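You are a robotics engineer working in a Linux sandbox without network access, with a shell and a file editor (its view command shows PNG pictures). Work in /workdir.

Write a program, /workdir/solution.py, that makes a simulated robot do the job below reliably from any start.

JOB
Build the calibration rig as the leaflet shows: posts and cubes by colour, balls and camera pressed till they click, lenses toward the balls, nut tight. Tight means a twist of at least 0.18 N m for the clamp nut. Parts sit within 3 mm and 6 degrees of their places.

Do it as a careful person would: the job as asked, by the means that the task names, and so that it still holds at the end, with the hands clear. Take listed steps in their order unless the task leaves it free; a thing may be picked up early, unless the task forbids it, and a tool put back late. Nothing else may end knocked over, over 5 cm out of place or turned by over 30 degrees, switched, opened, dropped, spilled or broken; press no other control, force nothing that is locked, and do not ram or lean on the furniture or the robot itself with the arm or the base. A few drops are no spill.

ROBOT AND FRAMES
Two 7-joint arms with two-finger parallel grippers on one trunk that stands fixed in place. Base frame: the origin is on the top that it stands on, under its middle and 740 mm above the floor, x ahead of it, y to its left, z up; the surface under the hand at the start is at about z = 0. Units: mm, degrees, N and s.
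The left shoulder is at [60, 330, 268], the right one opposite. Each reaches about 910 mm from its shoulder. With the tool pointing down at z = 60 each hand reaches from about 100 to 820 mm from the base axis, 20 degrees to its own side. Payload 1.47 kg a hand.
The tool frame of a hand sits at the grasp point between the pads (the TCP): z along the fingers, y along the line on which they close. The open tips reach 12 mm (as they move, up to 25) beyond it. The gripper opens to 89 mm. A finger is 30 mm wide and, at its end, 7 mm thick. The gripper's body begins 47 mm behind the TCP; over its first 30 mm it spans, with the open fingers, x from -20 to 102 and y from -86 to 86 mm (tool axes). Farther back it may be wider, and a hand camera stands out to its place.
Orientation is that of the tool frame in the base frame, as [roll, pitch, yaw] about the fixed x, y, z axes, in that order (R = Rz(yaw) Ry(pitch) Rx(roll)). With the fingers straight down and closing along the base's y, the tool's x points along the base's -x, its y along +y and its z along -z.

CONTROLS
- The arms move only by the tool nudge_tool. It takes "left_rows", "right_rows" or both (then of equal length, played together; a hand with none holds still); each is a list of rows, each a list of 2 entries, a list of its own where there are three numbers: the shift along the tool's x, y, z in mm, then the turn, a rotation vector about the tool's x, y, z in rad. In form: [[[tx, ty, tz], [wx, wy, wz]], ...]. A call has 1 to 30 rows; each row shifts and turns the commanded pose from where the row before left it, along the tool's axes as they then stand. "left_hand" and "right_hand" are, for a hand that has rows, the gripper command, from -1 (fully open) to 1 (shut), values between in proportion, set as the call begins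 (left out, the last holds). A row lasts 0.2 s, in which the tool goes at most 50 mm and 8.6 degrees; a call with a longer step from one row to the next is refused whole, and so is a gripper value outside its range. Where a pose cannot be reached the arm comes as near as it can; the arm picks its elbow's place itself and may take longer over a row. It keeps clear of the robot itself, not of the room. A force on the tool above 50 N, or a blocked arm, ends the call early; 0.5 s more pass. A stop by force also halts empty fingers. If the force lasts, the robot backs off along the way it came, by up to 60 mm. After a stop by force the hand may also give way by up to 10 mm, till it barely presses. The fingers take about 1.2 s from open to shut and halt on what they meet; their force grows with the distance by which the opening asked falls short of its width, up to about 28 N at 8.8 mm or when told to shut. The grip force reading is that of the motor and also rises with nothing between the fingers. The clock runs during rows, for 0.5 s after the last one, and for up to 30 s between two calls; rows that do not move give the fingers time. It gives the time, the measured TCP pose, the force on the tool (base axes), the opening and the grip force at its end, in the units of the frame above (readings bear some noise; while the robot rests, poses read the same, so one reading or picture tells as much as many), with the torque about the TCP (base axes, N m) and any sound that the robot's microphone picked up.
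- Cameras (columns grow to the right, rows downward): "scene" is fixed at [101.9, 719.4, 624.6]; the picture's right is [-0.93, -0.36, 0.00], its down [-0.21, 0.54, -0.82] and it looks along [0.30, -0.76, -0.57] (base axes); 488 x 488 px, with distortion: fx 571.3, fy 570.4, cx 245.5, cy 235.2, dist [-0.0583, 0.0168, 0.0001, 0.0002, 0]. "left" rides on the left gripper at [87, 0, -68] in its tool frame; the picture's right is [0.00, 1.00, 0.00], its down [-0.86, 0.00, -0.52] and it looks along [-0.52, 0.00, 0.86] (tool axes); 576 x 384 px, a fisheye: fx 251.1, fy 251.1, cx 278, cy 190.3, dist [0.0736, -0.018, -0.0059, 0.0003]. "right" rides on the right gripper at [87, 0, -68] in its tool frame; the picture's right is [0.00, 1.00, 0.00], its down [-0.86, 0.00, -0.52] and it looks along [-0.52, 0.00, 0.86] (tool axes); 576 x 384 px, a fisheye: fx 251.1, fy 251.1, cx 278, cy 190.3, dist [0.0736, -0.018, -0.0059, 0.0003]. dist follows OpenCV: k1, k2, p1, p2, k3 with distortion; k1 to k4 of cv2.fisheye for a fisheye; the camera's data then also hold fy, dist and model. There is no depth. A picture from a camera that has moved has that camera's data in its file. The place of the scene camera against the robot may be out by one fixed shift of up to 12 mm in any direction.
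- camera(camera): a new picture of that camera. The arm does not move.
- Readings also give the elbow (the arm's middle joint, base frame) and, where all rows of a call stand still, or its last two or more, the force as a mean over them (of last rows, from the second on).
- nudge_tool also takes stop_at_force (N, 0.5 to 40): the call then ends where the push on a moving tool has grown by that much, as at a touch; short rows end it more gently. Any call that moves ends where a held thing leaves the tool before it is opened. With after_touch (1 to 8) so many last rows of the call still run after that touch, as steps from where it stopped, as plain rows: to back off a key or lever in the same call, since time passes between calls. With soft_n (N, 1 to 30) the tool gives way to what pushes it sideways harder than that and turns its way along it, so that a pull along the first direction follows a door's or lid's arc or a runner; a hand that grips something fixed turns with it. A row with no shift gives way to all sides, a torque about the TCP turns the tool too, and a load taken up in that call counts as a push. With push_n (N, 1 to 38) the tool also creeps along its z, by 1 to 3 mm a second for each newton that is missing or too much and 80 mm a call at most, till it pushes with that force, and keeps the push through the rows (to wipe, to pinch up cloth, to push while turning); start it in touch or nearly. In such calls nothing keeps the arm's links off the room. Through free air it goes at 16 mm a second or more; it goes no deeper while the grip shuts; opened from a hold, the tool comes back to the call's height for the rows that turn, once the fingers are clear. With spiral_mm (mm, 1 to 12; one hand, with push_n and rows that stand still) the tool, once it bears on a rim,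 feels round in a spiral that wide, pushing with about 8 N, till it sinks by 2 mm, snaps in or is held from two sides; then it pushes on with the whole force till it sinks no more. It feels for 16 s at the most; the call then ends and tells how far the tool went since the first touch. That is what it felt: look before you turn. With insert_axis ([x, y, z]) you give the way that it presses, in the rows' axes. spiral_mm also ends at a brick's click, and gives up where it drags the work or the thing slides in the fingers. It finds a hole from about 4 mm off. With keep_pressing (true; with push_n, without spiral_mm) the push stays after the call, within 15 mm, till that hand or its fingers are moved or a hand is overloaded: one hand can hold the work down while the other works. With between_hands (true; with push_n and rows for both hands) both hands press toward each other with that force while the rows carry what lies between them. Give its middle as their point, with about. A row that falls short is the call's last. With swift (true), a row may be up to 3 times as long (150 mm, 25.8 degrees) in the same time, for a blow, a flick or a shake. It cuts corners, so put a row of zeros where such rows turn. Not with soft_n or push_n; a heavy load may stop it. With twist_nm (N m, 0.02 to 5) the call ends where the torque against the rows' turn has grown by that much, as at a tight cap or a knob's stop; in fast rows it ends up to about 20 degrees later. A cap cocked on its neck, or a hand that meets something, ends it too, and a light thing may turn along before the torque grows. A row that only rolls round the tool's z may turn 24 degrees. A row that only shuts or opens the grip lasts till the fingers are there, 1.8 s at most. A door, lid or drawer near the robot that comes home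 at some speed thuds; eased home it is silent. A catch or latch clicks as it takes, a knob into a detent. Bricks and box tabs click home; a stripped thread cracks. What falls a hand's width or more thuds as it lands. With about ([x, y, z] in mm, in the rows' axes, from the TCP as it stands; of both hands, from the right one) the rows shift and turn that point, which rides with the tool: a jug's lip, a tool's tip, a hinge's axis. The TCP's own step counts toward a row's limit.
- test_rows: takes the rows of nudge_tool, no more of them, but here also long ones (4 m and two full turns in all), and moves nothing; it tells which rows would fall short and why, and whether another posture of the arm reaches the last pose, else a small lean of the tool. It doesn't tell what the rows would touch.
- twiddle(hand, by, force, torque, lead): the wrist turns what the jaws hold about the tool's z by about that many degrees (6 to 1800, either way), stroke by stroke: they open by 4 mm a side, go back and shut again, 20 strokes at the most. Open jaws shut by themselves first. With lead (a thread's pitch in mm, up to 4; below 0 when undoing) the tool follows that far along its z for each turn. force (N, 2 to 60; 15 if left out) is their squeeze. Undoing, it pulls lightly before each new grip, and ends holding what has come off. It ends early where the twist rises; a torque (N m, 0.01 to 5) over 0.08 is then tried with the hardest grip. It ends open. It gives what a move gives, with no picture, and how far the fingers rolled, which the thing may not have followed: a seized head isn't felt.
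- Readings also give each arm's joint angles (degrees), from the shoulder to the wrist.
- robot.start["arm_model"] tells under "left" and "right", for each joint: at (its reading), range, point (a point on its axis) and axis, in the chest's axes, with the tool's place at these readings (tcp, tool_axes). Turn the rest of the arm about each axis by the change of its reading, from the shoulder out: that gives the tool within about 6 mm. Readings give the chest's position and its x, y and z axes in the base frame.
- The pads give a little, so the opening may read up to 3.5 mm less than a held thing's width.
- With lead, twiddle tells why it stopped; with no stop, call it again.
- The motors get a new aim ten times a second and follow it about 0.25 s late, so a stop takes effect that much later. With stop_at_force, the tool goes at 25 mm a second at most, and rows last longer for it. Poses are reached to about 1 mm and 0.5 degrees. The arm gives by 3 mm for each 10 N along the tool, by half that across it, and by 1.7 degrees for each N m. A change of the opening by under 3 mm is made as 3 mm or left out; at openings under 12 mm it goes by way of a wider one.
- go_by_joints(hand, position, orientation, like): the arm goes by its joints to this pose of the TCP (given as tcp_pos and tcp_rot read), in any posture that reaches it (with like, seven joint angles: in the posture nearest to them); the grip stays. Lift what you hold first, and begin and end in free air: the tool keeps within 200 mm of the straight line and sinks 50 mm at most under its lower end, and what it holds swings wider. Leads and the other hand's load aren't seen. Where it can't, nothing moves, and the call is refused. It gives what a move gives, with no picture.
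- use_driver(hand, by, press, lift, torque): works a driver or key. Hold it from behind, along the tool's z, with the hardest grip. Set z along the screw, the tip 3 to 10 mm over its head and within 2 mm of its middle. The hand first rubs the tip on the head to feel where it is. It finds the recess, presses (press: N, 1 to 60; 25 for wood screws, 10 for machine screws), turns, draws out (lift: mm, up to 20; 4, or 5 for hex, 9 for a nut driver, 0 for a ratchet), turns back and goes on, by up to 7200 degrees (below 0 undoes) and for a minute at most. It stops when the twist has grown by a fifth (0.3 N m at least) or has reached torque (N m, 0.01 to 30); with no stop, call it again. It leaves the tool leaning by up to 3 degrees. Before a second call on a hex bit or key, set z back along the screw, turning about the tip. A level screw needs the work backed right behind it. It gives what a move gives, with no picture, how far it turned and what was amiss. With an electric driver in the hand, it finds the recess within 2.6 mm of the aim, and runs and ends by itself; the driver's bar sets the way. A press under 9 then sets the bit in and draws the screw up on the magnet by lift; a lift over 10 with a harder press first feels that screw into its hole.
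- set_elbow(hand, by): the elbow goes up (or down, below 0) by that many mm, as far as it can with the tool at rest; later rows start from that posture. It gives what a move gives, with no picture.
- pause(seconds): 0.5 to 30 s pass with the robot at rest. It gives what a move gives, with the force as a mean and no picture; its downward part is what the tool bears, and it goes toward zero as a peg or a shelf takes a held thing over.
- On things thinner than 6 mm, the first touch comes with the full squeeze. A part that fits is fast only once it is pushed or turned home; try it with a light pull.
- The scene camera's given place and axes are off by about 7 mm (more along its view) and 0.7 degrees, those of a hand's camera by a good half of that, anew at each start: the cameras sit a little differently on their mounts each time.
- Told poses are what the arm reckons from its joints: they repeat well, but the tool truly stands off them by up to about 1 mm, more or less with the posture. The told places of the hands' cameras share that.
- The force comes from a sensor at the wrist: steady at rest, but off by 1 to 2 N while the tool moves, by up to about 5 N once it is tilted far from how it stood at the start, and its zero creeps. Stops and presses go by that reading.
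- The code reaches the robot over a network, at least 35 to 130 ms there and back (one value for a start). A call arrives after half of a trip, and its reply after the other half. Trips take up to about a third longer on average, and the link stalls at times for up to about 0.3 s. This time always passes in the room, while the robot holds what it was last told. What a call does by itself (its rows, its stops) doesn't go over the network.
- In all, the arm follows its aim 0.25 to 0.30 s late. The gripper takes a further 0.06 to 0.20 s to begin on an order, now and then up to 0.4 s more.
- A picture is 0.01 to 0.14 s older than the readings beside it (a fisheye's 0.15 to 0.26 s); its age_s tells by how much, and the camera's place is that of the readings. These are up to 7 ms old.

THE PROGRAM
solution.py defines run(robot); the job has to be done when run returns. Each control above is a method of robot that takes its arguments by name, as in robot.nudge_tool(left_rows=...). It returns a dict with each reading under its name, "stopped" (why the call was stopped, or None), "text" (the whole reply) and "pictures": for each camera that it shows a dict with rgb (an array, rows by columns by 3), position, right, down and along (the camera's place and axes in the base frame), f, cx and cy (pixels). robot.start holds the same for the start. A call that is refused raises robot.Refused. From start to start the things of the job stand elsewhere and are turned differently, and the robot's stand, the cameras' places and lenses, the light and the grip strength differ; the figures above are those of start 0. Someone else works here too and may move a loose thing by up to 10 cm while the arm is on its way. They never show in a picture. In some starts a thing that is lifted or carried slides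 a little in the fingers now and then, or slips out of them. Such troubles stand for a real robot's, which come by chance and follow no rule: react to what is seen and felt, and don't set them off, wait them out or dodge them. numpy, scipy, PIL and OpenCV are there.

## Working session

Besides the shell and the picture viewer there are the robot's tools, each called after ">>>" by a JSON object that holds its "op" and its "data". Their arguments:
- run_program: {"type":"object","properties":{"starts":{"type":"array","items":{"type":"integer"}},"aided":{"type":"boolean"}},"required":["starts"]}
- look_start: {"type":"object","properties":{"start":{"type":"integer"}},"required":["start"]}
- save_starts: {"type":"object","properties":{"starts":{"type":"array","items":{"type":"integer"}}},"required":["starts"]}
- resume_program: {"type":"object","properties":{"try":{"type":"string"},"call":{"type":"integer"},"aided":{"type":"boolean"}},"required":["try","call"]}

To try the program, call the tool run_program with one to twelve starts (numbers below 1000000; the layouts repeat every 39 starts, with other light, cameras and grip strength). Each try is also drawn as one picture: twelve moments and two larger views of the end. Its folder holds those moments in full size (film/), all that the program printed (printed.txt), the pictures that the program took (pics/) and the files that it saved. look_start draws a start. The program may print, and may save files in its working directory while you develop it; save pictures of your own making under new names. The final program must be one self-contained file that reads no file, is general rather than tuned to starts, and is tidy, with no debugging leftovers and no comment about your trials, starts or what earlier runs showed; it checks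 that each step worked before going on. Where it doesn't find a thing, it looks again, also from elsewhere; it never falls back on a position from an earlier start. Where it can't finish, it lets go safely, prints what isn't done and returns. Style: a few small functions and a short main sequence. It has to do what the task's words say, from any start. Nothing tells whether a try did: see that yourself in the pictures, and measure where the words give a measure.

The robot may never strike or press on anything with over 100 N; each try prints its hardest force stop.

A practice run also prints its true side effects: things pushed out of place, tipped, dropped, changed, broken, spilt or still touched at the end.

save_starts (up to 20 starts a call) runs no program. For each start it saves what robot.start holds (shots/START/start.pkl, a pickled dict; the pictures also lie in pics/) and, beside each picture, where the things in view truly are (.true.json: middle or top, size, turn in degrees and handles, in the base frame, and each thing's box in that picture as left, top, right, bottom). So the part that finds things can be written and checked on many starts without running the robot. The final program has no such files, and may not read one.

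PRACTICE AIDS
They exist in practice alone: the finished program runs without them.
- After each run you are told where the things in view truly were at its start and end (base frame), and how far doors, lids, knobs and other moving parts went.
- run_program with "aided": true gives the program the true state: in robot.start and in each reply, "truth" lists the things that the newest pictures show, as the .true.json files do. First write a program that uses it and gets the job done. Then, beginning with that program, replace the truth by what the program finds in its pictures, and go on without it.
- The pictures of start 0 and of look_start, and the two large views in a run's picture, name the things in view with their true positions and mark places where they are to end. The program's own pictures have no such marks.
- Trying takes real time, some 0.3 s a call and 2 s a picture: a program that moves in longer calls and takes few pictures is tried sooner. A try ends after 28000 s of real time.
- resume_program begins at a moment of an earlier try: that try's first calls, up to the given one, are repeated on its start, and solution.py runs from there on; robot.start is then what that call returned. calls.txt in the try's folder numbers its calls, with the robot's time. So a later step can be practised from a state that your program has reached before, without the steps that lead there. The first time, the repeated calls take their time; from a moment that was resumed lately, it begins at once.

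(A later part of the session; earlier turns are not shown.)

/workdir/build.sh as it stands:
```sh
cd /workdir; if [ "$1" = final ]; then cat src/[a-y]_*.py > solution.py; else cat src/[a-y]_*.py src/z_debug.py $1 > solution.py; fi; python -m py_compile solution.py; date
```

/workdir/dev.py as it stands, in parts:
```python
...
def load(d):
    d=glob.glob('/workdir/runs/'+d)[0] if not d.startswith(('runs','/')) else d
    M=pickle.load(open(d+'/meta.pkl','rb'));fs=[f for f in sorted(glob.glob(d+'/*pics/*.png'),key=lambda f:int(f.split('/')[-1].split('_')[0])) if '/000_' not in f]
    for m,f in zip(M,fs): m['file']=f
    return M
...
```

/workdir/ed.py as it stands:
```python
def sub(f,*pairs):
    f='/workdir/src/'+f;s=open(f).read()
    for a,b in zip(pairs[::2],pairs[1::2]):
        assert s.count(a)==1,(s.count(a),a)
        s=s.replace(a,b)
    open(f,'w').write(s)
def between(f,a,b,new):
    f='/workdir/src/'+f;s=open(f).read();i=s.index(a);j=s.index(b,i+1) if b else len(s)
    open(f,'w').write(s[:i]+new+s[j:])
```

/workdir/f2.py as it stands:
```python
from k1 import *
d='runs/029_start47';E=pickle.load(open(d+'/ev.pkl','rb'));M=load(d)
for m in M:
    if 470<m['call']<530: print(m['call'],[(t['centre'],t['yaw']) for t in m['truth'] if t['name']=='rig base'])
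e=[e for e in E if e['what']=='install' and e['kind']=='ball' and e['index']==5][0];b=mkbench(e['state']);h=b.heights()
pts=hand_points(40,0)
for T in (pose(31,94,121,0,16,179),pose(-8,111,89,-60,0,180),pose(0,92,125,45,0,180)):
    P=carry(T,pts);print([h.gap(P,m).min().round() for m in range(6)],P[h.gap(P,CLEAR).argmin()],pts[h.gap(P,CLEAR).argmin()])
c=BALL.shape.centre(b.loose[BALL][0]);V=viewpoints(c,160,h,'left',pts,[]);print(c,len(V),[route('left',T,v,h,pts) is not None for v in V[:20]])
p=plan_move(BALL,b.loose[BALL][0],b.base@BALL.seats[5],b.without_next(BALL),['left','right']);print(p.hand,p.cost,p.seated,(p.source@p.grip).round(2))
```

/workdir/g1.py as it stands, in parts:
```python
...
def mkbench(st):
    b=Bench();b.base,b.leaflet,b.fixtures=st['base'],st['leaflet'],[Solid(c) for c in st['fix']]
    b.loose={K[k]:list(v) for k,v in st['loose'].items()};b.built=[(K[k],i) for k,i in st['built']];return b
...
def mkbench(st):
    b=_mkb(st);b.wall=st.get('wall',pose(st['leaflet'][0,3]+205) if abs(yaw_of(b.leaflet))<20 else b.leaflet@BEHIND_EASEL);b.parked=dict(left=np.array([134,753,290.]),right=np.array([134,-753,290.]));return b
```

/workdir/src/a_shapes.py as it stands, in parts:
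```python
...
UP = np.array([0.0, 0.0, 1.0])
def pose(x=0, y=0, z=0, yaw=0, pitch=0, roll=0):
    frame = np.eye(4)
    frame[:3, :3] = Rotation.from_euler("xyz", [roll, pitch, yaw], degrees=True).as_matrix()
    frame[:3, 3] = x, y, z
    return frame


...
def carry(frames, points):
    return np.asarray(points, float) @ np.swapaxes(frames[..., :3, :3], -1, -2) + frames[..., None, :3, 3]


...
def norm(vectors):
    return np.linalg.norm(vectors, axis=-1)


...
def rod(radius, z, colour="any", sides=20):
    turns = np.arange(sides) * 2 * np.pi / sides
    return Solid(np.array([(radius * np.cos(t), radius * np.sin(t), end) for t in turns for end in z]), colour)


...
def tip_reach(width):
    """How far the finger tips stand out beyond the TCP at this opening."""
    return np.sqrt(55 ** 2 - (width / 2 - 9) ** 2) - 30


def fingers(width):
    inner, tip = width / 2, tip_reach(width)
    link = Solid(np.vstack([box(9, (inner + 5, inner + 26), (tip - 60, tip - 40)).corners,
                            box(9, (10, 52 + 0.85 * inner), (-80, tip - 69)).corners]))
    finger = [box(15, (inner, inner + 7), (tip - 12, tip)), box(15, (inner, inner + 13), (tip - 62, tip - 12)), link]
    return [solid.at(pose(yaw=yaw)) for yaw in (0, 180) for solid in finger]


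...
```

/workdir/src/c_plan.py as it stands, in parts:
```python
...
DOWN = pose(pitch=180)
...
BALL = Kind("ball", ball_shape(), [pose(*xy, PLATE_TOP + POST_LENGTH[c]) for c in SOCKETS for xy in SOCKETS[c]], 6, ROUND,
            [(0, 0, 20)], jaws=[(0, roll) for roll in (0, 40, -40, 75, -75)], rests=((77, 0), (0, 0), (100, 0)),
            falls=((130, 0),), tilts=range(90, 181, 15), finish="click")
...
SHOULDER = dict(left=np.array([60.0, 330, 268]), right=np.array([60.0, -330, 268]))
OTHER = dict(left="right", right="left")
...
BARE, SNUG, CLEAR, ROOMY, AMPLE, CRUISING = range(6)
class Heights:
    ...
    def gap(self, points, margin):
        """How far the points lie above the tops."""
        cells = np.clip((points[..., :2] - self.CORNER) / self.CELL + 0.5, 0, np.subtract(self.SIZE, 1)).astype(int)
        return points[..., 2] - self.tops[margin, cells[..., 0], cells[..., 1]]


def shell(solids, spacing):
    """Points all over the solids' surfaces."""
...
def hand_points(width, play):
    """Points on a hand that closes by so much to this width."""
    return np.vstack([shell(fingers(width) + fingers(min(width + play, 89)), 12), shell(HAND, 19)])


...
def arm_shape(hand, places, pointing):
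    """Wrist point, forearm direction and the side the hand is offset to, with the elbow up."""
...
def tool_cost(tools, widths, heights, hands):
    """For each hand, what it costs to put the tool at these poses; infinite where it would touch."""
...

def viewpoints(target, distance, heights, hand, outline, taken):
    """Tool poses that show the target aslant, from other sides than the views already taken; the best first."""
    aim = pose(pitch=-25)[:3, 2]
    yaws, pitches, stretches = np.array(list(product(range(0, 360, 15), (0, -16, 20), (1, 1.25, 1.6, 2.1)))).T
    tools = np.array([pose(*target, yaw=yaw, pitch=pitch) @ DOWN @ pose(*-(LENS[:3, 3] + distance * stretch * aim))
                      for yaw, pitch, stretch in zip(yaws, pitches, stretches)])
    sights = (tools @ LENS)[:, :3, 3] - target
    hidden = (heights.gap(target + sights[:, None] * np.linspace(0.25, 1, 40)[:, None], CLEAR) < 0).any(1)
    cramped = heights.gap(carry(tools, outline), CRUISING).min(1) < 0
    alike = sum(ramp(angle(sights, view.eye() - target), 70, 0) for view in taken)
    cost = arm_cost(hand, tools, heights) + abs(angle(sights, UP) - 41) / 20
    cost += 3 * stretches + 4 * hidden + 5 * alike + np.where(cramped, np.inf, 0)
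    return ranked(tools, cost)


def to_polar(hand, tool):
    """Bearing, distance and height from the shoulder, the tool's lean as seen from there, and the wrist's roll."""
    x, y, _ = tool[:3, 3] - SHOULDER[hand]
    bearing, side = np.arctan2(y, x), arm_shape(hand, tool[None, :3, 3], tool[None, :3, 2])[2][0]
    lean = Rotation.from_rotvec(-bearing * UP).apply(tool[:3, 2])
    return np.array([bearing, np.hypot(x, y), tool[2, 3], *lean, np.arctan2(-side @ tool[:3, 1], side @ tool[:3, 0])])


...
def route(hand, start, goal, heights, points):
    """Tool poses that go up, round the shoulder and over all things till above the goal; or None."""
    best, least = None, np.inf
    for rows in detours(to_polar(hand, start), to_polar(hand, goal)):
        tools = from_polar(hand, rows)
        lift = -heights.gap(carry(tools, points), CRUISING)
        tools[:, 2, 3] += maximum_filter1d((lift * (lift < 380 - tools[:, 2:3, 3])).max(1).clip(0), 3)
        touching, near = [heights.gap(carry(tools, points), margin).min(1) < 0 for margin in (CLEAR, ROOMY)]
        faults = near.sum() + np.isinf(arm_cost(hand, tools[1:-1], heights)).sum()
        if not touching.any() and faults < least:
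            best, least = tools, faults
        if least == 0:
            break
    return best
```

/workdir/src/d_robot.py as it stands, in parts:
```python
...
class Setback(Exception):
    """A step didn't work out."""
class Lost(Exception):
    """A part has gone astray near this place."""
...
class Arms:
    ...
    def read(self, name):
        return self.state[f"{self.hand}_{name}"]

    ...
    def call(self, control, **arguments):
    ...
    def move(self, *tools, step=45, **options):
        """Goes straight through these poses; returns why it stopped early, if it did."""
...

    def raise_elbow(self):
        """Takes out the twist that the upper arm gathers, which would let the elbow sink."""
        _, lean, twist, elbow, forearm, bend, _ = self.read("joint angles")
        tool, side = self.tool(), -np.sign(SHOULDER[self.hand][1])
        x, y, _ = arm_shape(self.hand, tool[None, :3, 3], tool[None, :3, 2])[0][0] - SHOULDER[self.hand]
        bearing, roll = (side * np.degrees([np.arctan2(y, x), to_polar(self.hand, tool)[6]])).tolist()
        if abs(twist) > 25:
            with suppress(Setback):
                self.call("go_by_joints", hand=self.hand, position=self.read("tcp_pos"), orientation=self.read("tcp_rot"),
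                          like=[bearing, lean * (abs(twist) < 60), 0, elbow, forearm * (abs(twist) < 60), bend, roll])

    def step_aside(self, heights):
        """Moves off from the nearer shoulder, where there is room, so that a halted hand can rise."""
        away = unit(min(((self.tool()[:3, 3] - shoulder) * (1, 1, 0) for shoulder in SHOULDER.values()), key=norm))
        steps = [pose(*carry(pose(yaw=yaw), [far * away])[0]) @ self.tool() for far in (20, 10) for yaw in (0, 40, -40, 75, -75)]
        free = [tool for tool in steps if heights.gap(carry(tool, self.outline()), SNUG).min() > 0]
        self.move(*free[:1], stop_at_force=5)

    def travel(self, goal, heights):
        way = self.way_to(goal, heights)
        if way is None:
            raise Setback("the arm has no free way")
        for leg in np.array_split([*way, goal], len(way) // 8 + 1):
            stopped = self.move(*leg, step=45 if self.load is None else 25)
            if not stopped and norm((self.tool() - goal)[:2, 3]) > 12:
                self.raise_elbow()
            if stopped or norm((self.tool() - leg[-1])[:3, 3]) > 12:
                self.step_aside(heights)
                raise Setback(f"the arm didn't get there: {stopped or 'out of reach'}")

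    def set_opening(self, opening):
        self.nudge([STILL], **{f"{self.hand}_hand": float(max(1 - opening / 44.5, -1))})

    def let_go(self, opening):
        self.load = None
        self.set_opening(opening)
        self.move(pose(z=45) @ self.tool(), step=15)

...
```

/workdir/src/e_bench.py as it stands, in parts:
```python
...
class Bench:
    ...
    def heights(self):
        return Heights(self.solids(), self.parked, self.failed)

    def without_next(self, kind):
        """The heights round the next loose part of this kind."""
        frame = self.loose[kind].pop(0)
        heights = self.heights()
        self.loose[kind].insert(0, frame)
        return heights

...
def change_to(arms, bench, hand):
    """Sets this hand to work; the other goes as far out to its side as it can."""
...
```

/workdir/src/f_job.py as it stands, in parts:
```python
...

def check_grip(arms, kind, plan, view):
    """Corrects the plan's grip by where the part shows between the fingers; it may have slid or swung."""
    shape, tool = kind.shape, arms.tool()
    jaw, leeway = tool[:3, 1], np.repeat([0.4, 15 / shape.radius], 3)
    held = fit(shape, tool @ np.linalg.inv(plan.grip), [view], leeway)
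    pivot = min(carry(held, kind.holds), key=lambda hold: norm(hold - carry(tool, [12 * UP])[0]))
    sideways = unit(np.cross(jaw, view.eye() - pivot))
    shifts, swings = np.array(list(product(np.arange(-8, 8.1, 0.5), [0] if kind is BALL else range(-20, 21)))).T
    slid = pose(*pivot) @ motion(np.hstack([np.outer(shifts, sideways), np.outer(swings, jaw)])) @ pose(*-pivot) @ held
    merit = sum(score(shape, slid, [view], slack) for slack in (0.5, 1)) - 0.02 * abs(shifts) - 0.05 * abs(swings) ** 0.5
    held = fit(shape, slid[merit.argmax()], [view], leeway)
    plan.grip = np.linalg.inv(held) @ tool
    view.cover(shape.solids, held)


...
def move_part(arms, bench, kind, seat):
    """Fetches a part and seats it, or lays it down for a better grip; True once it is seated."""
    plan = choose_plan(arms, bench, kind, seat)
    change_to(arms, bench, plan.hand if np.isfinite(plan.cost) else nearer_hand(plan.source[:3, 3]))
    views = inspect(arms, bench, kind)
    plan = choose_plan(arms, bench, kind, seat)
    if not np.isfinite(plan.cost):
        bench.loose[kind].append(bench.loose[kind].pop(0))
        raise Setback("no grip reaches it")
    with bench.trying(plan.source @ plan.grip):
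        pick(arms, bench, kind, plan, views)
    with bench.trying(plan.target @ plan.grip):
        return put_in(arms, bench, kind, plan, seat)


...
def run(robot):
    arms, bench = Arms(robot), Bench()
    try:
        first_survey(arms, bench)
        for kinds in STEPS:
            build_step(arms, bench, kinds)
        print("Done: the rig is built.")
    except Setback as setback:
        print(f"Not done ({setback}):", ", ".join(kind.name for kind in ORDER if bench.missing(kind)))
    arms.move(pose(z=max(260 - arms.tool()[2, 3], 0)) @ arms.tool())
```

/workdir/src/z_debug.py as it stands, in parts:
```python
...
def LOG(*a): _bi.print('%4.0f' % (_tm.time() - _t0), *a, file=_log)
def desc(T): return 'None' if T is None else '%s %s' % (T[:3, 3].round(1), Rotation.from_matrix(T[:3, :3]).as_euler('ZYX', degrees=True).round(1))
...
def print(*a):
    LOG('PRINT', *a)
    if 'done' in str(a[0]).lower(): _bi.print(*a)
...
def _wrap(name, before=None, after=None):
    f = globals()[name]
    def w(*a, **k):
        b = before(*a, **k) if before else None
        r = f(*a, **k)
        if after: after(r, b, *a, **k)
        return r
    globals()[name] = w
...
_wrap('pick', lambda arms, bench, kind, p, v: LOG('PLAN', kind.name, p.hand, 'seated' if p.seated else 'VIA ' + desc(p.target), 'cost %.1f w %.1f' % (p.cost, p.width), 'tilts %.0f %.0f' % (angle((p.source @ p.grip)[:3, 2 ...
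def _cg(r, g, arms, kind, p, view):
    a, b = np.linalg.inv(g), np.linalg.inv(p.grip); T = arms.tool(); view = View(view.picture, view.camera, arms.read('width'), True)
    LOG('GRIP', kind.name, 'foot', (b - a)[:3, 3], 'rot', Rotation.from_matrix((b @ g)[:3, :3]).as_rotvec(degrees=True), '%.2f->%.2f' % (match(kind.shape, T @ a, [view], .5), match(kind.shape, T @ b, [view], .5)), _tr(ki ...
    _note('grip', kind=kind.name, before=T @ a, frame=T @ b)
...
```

```bash
cd /workdir && python - <<'E'
from ed import *
sub('c_plan.py','''        if not touching.any() and faults < least:''','''        if not touching[2 * touching[0]:].any() and faults < least:''',
'''    cramped = heights.gap(carry(tools, outline), CRUISING).min(1) < 0
''','''    cramped = np.minimum(*[heights.gap(carry(tools, outline), margin) for margin in (ROOMY, CRUISING)]).min(1) < 0
''',
'''def viewpoints(''','''def stroke_starts(body):
    """Poses of the shut fingers just behind these points, to push them along x."""
    tools = np.array([pose(pitch=pitch, roll=roll) @ DOWN @ pose(yaw=yaw)
                      for pitch, roll, yaw in product((0, 25, -25), (0, 20, -20, 35, -35), range(0, 360, 90))])
    tips = carry(tools, shell(fingers(0), 4))
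    tools[:, :3, 3] = (0, body[:, 1].mean(), 0) - tools[:, :3, 2] * (0, tip_reach(0), 0)
    tools[:, 2, 3] = body[:, 2].min() + 3 - tips[..., 2].min(1)
    beside = tips[..., 2] + tools[:, 2:3, 3] < body[:, 2].max() + 3
    tools[:, 0, 3] = body[:, 0].min() - 3 - np.where(beside, tips[..., 0], -np.inf).max(1)
    return np.vstack([pose(y=aside) @ tools for aside in (0, 6, -6)])


def plan_shove(kind, frame, heights, hands):
    """The cost, the hand and the ends of the best stroke that pushes the part toward open bench."""
    centre, body = kind.shape.centre(frame), carry(frame, kind.shape.corners)
    floor = centre * (1, 1, 0) + body[:, 2].min() * UP
    rings = np.vstack([rod(kind.shape.radius + extra, (5,)).corners + floor for extra in (0, 15, 30)])
    strokes = [(np.inf, None, None)]
    for heading, length in product([pose(yaw=yaw) for yaw in range(0, 360, 15)], (35, 70)):
        track = np.array([pose(*far * heading[:3, 0]) for far in np.linspace(0, length, 4)])
        if heights.gap(carry(track, (body + floor) / 2), BARE).min() > -2:
            tools = track[:, None] @ heading @ stroke_starts(carry(heading.T, body))
            cost = np.mean([tool_cost(poses, np.zeros(len(poses)), heights, hands) for poses in tools], 0)
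            cost += 20 * np.mean(heights.gap(carry(track[-1], rings), CLEAR) < 0) + np.arange(cost.shape[1]) / 400
            hand, best = np.unravel_index(cost.argmin(), cost.shape)
            strokes.append((cost.min(), hands[hand], tools[[0, -1], best]))
    return min(strokes, key=lambda stroke: stroke[0])


def viewpoints(''')
between('d_robot.py','    def raise_elbow(','    def step_aside','''    def rise_to(self, height):
        self.move(pose(z=max(height - self.tool()[2, 3], 0)) @ self.tool())

    def raise_elbow(self):
        """Takes out, bit by bit, the twist that the upper arm gathers, which would let the elbow sink."""
        _, lean, twist, elbow, forearm, bend, _ = joints = self.read("joint angles")
        if abs(twist) > 90:
            self.rise_to(300)
        tool, side = self.tool(), -np.sign(SHOULDER[self.hand][1])
        x, y, _ = arm_shape(self.hand, tool[None, :3, 3], tool[None, :3, 2])[0][0] - SHOULDER[self.hand]
        bearing, roll = side * np.degrees([np.arctan2(y, x), to_polar(self.hand, tool)[6]])
        upright = [bearing, lean * (abs(twist) < 60), 0, elbow, forearm * (abs(twist) < 60), bend, roll]
        place = dict(hand=self.hand, position=self.read("tcp_pos"), orientation=self.read("tcp_rot"))
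        with suppress(Setback):
            for posture in np.linspace(joints, upright, int(abs(twist) / 25) + 1)[1:]:
                self.call("go_by_joints", **place, like=posture.tolist())

''')
sub('d_robot.py','''        for leg in np.array_split([*way, goal], len(way) // 8 + 1):
''','''        for leg in [way[:1], *np.array_split([*way[1:], goal], len(way) // 8 + 1)]:
''')
sub('f_job.py','''    arms.move(pose(z=max(260 - arms.tool()[2, 3], 0)) @ arms.tool())
''','''    arms.rise_to(260)
''','''    if not np.isfinite(plan.cost):
        bench.loose[kind].append(bench.loose[kind].pop(0))
        raise Setback("no grip reaches it")
''','''    if not np.isfinite(plan.cost) or sum(norm((tool - plan.source @ plan.grip)[:3, 3]) < 35 for tool in bench.failed) > 2:
        shove(arms, bench, kind)
    if not np.isfinite(plan.cost):
        bench.loose[kind].append(bench.loose[kind].pop(0))
        raise Setback("no grip reaches it")
''','''def check_grip(''','''def shove(arms, bench, kind):
    """Pushes the next loose part out of a tight spot with the shut fingers, if there is room for a stroke."""
    cost, hand, stroke = plan_shove(kind, bench.loose[kind][0], bench.without_next(kind), [arms.hand, OTHER[arms.hand]])
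    if np.isfinite(cost):
        change_to(arms, bench, hand)
        arms.set_opening(0)
        bench.failed.append(stroke[0])
        arms.travel(pose(z=40) @ stroke[0], bench.heights())
        arms.move(*stroke, stop_at_force=5)
        arms.let_go(0)
        del bench.loose[kind][0]
        raise Lost("it was pushed out of a tight spot", arms.tool()[:3, 3])


def check_grip(''')
sub('z_debug.py',"def _cg(","_wrap('plan_shove', None, lambda r, b, kind, frame, *a: LOG('PLAN SHOVE', r[:2], r[2] is not None and [desc(x) for x in r[2]]))\ndef _cg(")
E
sh build.sh
cat > f4.py <<'E'
from k1 import *
import time
d='runs/029_start61';E=pickle.load(open(d+'/ev.pkl','rb'))
e=[e for e in E if e['what']=='seen' and e['kind']=='ball'][-1];b=mkbench(e['state']);print(b.loose[BALL][0][:3,3])
for n in range(3):
    t=time.time();c,h,s=plan_shove(BALL,b.loose[BALL][0],b.without_next(BALL),['right','left']);print('%.1fs'%(time.time()-t),c,h)
    if s is None: break
    for T in s: print('  ',T[:3,3].round(),'tip',carry(T,[(0,0,24)])[0].round(),'jaw',T[:3,1].round(2),'z',T[:3,2].round(2),'r',norm((carry(T,hand_points(0,0))-SHOULDER['right'])[:,:2]).min().round())
    print('  route',route(h,pose(250,-250,200)@DOWN,pose(z=40)@s[0],b.heights(),hand_points(0,0)) is not None)
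    b.failed.append(s[0])
E
OMP_NUM_THREADS=1 python f4.py; OMP_NUM_THREADS=1 python f2.py | tail -6
```

```text
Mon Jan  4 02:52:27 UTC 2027
[  -1.98 -250.13    7.71]
1.4s 9.265996714788521 right
   [ -24. -254.   32.] tip [ -17. -266.   12.] jaw [ 0.87  0.5  -0.  ] z [ 0.29 -0.5  -0.82] r 86.0
   [   6. -237.   32.] tip [  13. -248.   12.] jaw [ 0.87  0.5  -0.  ] z [ 0.29 -0.5  -0.82] r 82.0
  route True
1.3s 24.26599671478852 right
   [ -24. -254.   32.] tip [ -17. -266.   12.] jaw [ 0.87  0.5  -0.  ] z [ 0.29 -0.5  -0.82] r 86.0
   [   6. -237.   32.] tip [  13. -248.   12.] jaw [ 0.87  0.5  -0.  ] z [ 0.29 -0.5  -0.82] r 82.0
  route True
1.3s 36.88887226199249 right
   [  22. -220.   32.] tip [  31. -230.   12.] jaw [ 0.71  0.71 -0.  ] z [ 0.41 -0.41 -0.82] r 90.0
   [  -3. -245.   32.] tip [   7. -254.   12.] jaw [ 0.71  0.71 -0.  ] z [ 0.41 -0.41 -0.82] r 79.0
  route True
[np.float64(89.0), np.float64(88.0), np.float64(-377.0), np.float64(-408.0), np.float64(-549.0), np.float64(-378.0)] [  9.9   28.36 225.  ] [ -38.   52. -100.]
[ 2.43 94.46 12.2 ] 24 [True, False, True, True, False, True, True, True, True, True, True, False, True, True, True, False, True, False, False, True]
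left 11.155590929065903 False [[-0.53  0.85  0.06  5.08]
 [ 0.85  0.53 -0.05 97.87]
 [-0.08  0.03 -1.   30.73]
 [ 0.    0.    0.    1.  ]]
```

```bash
cd /workdir && cat > f5.py <<'E'
from k1 import *
d='runs/029_start61';E=pickle.load(open(d+'/ev.pkl','rb'))
e=[e for e in E if e['what']=='seen' and e['kind']=='ball'][-1];b=mkbench(e['state']);frame=b.loose[BALL][0];heights=b.without_next(BALL);kind=BALL
centre, body = kind.shape.centre(frame), carry(frame, kind.shape.corners)
floor = centre * (1, 1, 0) + body[:, 2].min() * UP
rings = np.vstack([rod(kind.shape.radius + extra, (5,)).corners + floor for extra in (0, 15, 30)])
for yaw in (15,30,45,60,75,180,195,210,225):
    heading=pose(yaw=yaw);o=[]
    for length in (35,70):
        track = np.array([pose(*far * heading[:3, 0]) for far in np.linspace(0, length, 4)])
        tools = track[:, None] @ heading @ stroke_starts(carry(heading.T, body))
        c=np.array([tool_cost(poses, np.zeros(len(poses)), heights, ['right'])[0] for poses in tools]);k=c.mean(0).argmin()
        o+=[length,c[:,k].round(1),'%.2f'%np.mean(heights.gap(carry(track[-1], rings), CLEAR) < 0)]
    print(yaw,*o)
E
OMP_NUM_THREADS=1 python f5.py
```

```text
15 35 [57.4 57.4 57.4 57.4] 0.42 70 [63.  63.  63.1 63.1] 0.32
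30 35 [1.6 2.2 2.2 2.2] 0.35 70 [57.4 57.4 57.5 57.6] 0.15
45 35 [57.3  2.3 57.3  2.3] 0.27 70 [57.3 57.3  2.2  1.6] 0.05
60 35 [inf inf inf inf] 0.15 70 [inf inf inf inf] 0.00
75 35 [inf inf inf inf] 0.13 70 [inf inf inf inf] 0.00
180 35 [inf inf inf inf] 0.17 70 [inf inf inf inf] 0.00
195 35 [63.1 63.1 63.1 63. ] 0.25 70 [63.1 63.1 63.  63. ] 0.05
210 35 [57.5 57.5 57.5 57.5] 0.33 70 [57.5 57.5 57.4 57.4] 0.15
225 35 [ 1.6  2.2  2.3 52.3] 0.43 70 [ 1.6  2.3 57.3 52.3] 0.32
```

```bash
cd /workdir && python - <<'E'
from ed import *
sub('c_plan.py','''            tools = track[:, None] @ heading @ stroke_starts(carry(heading.T, body))
''','''            starts = heading @ stroke_starts(carry(heading.T, body))
            tools = np.array([starts @ pose(z=-50), starts @ pose(z=-25), *track[:, None] @ starts])
''','cost += 20 * np.mean','cost += 150 * np.mean','tools[[0, -1], best]','tools[[0, 2, -1], best]',
'"""The cost, the hand and the ends of the best stroke that pushes the part toward open bench."""','"""The cost, the hand and the tool poses of the best stroke that pushes the part toward open bench."""')
sub('f_job.py','''        bench.failed.append(stroke[0])
        arms.travel(pose(z=40) @ stroke[0], bench.heights())
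        arms.move(*stroke, stop_at_force=5)
        arms.let_go(0)
''','''        bench.failed += list(stroke[:2])
        arms.travel(stroke[0], bench.heights())
        arms.move(*stroke[1:], stop_at_force=5)
        arms.move(arms.tool() @ pose(z=-25), step=15)
''')
E
sh build.sh; sed -i 's/pose(z=40)@s\[0\]/s[0]/' f4.py; OMP_NUM_THREADS=1 python f4.py; cat resume.sh; cat res.py | head -30
```

```text
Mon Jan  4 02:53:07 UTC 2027
[  -1.98 -250.13    7.71]
1.9s 27.899790944743064 right
   [ -41. -242.   73.] tip [ -31. -252.   53.] jaw [ 0.71  0.71 -0.  ] z [ 0.41 -0.41 -0.82] r 107.0
   [ -21. -262.   32.] tip [ -11. -272.   12.] jaw [ 0.71  0.71 -0.  ] z [ 0.41 -0.41 -0.82] r 79.0
   [  29. -213.   32.] tip [  38. -223.   12.] jaw [ 0.71  0.71 -0.  ] z [ 0.41 -0.41 -0.82] r 95.0
  route True
1.9s 35.39979094474307 right
   [ -41. -242.   73.] tip [ -31. -252.   53.] jaw [ 0.71  0.71 -0.  ] z [ 0.41 -0.41 -0.82] r 107.0
   [ -21. -262.   32.] tip [ -11. -272.   12.] jaw [ 0.71  0.71 -0.  ] z [ 0.41 -0.41 -0.82] r 79.0
   [  29. -213.   32.] tip [  38. -223.   12.] jaw [ 0.71  0.71 -0.  ] z [ 0.41 -0.41 -0.82] r 95.0
  route True
1.8s 42.89979094474307 right
   [ -41. -242.   73.] tip [ -31. -252.   53.] jaw [ 0.71  0.71 -0.  ] z [ 0.41 -0.41 -0.82] r 107.0
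   [ -21. -262.   32.] tip [ -11. -272.   12.] jaw [ 0.71  0.71 -0.  ] z [ 0.41 -0.41 -0.82] r 79.0
   [  29. -213.   32.] tip [  38. -223.   12.] jaw [ 0.71  0.71 -0.  ] z [ 0.41 -0.41 -0.82] r 95.0
  route True
# sh resume.sh RUN KIND INDEX [extra.py]
python res.py "$1" "$2" "$3"; cat >> tmp/state.py <<'F'
_A, _B = Arms, Bench
def run(robot, _run=run):
    global Arms, Bench, first_survey
    a, b = _restore(robot, BLOB); b.parked = {h: np.array(a.state[h + '_tcp_pos']) for h in SHOULDER}
    Arms, Bench, first_survey = lambda r: a, lambda: b, lambda *x: 0
    _run(robot)
F
sh build.sh "$4 tmp/state.py"
# python res.py RUN KIND INDEX -> tmp/state.py with BLOB of the bench state at that install event
import pickle,base64,sys
run,kind,idx=sys.argv[1],sys.argv[2],int(sys.argv[3])
e=[e for e in pickle.load(open(f'/workdir/runs/{run}/ev.pkl','rb')) if e['what']=='install' and e['kind']==kind and e['index']==idx][0]
open('/workdir/tmp/state.py','w').write('BLOB=%r\n'%base64.b64encode(pickle.dumps(e['state'])));print('call',e['state']['call'])
```

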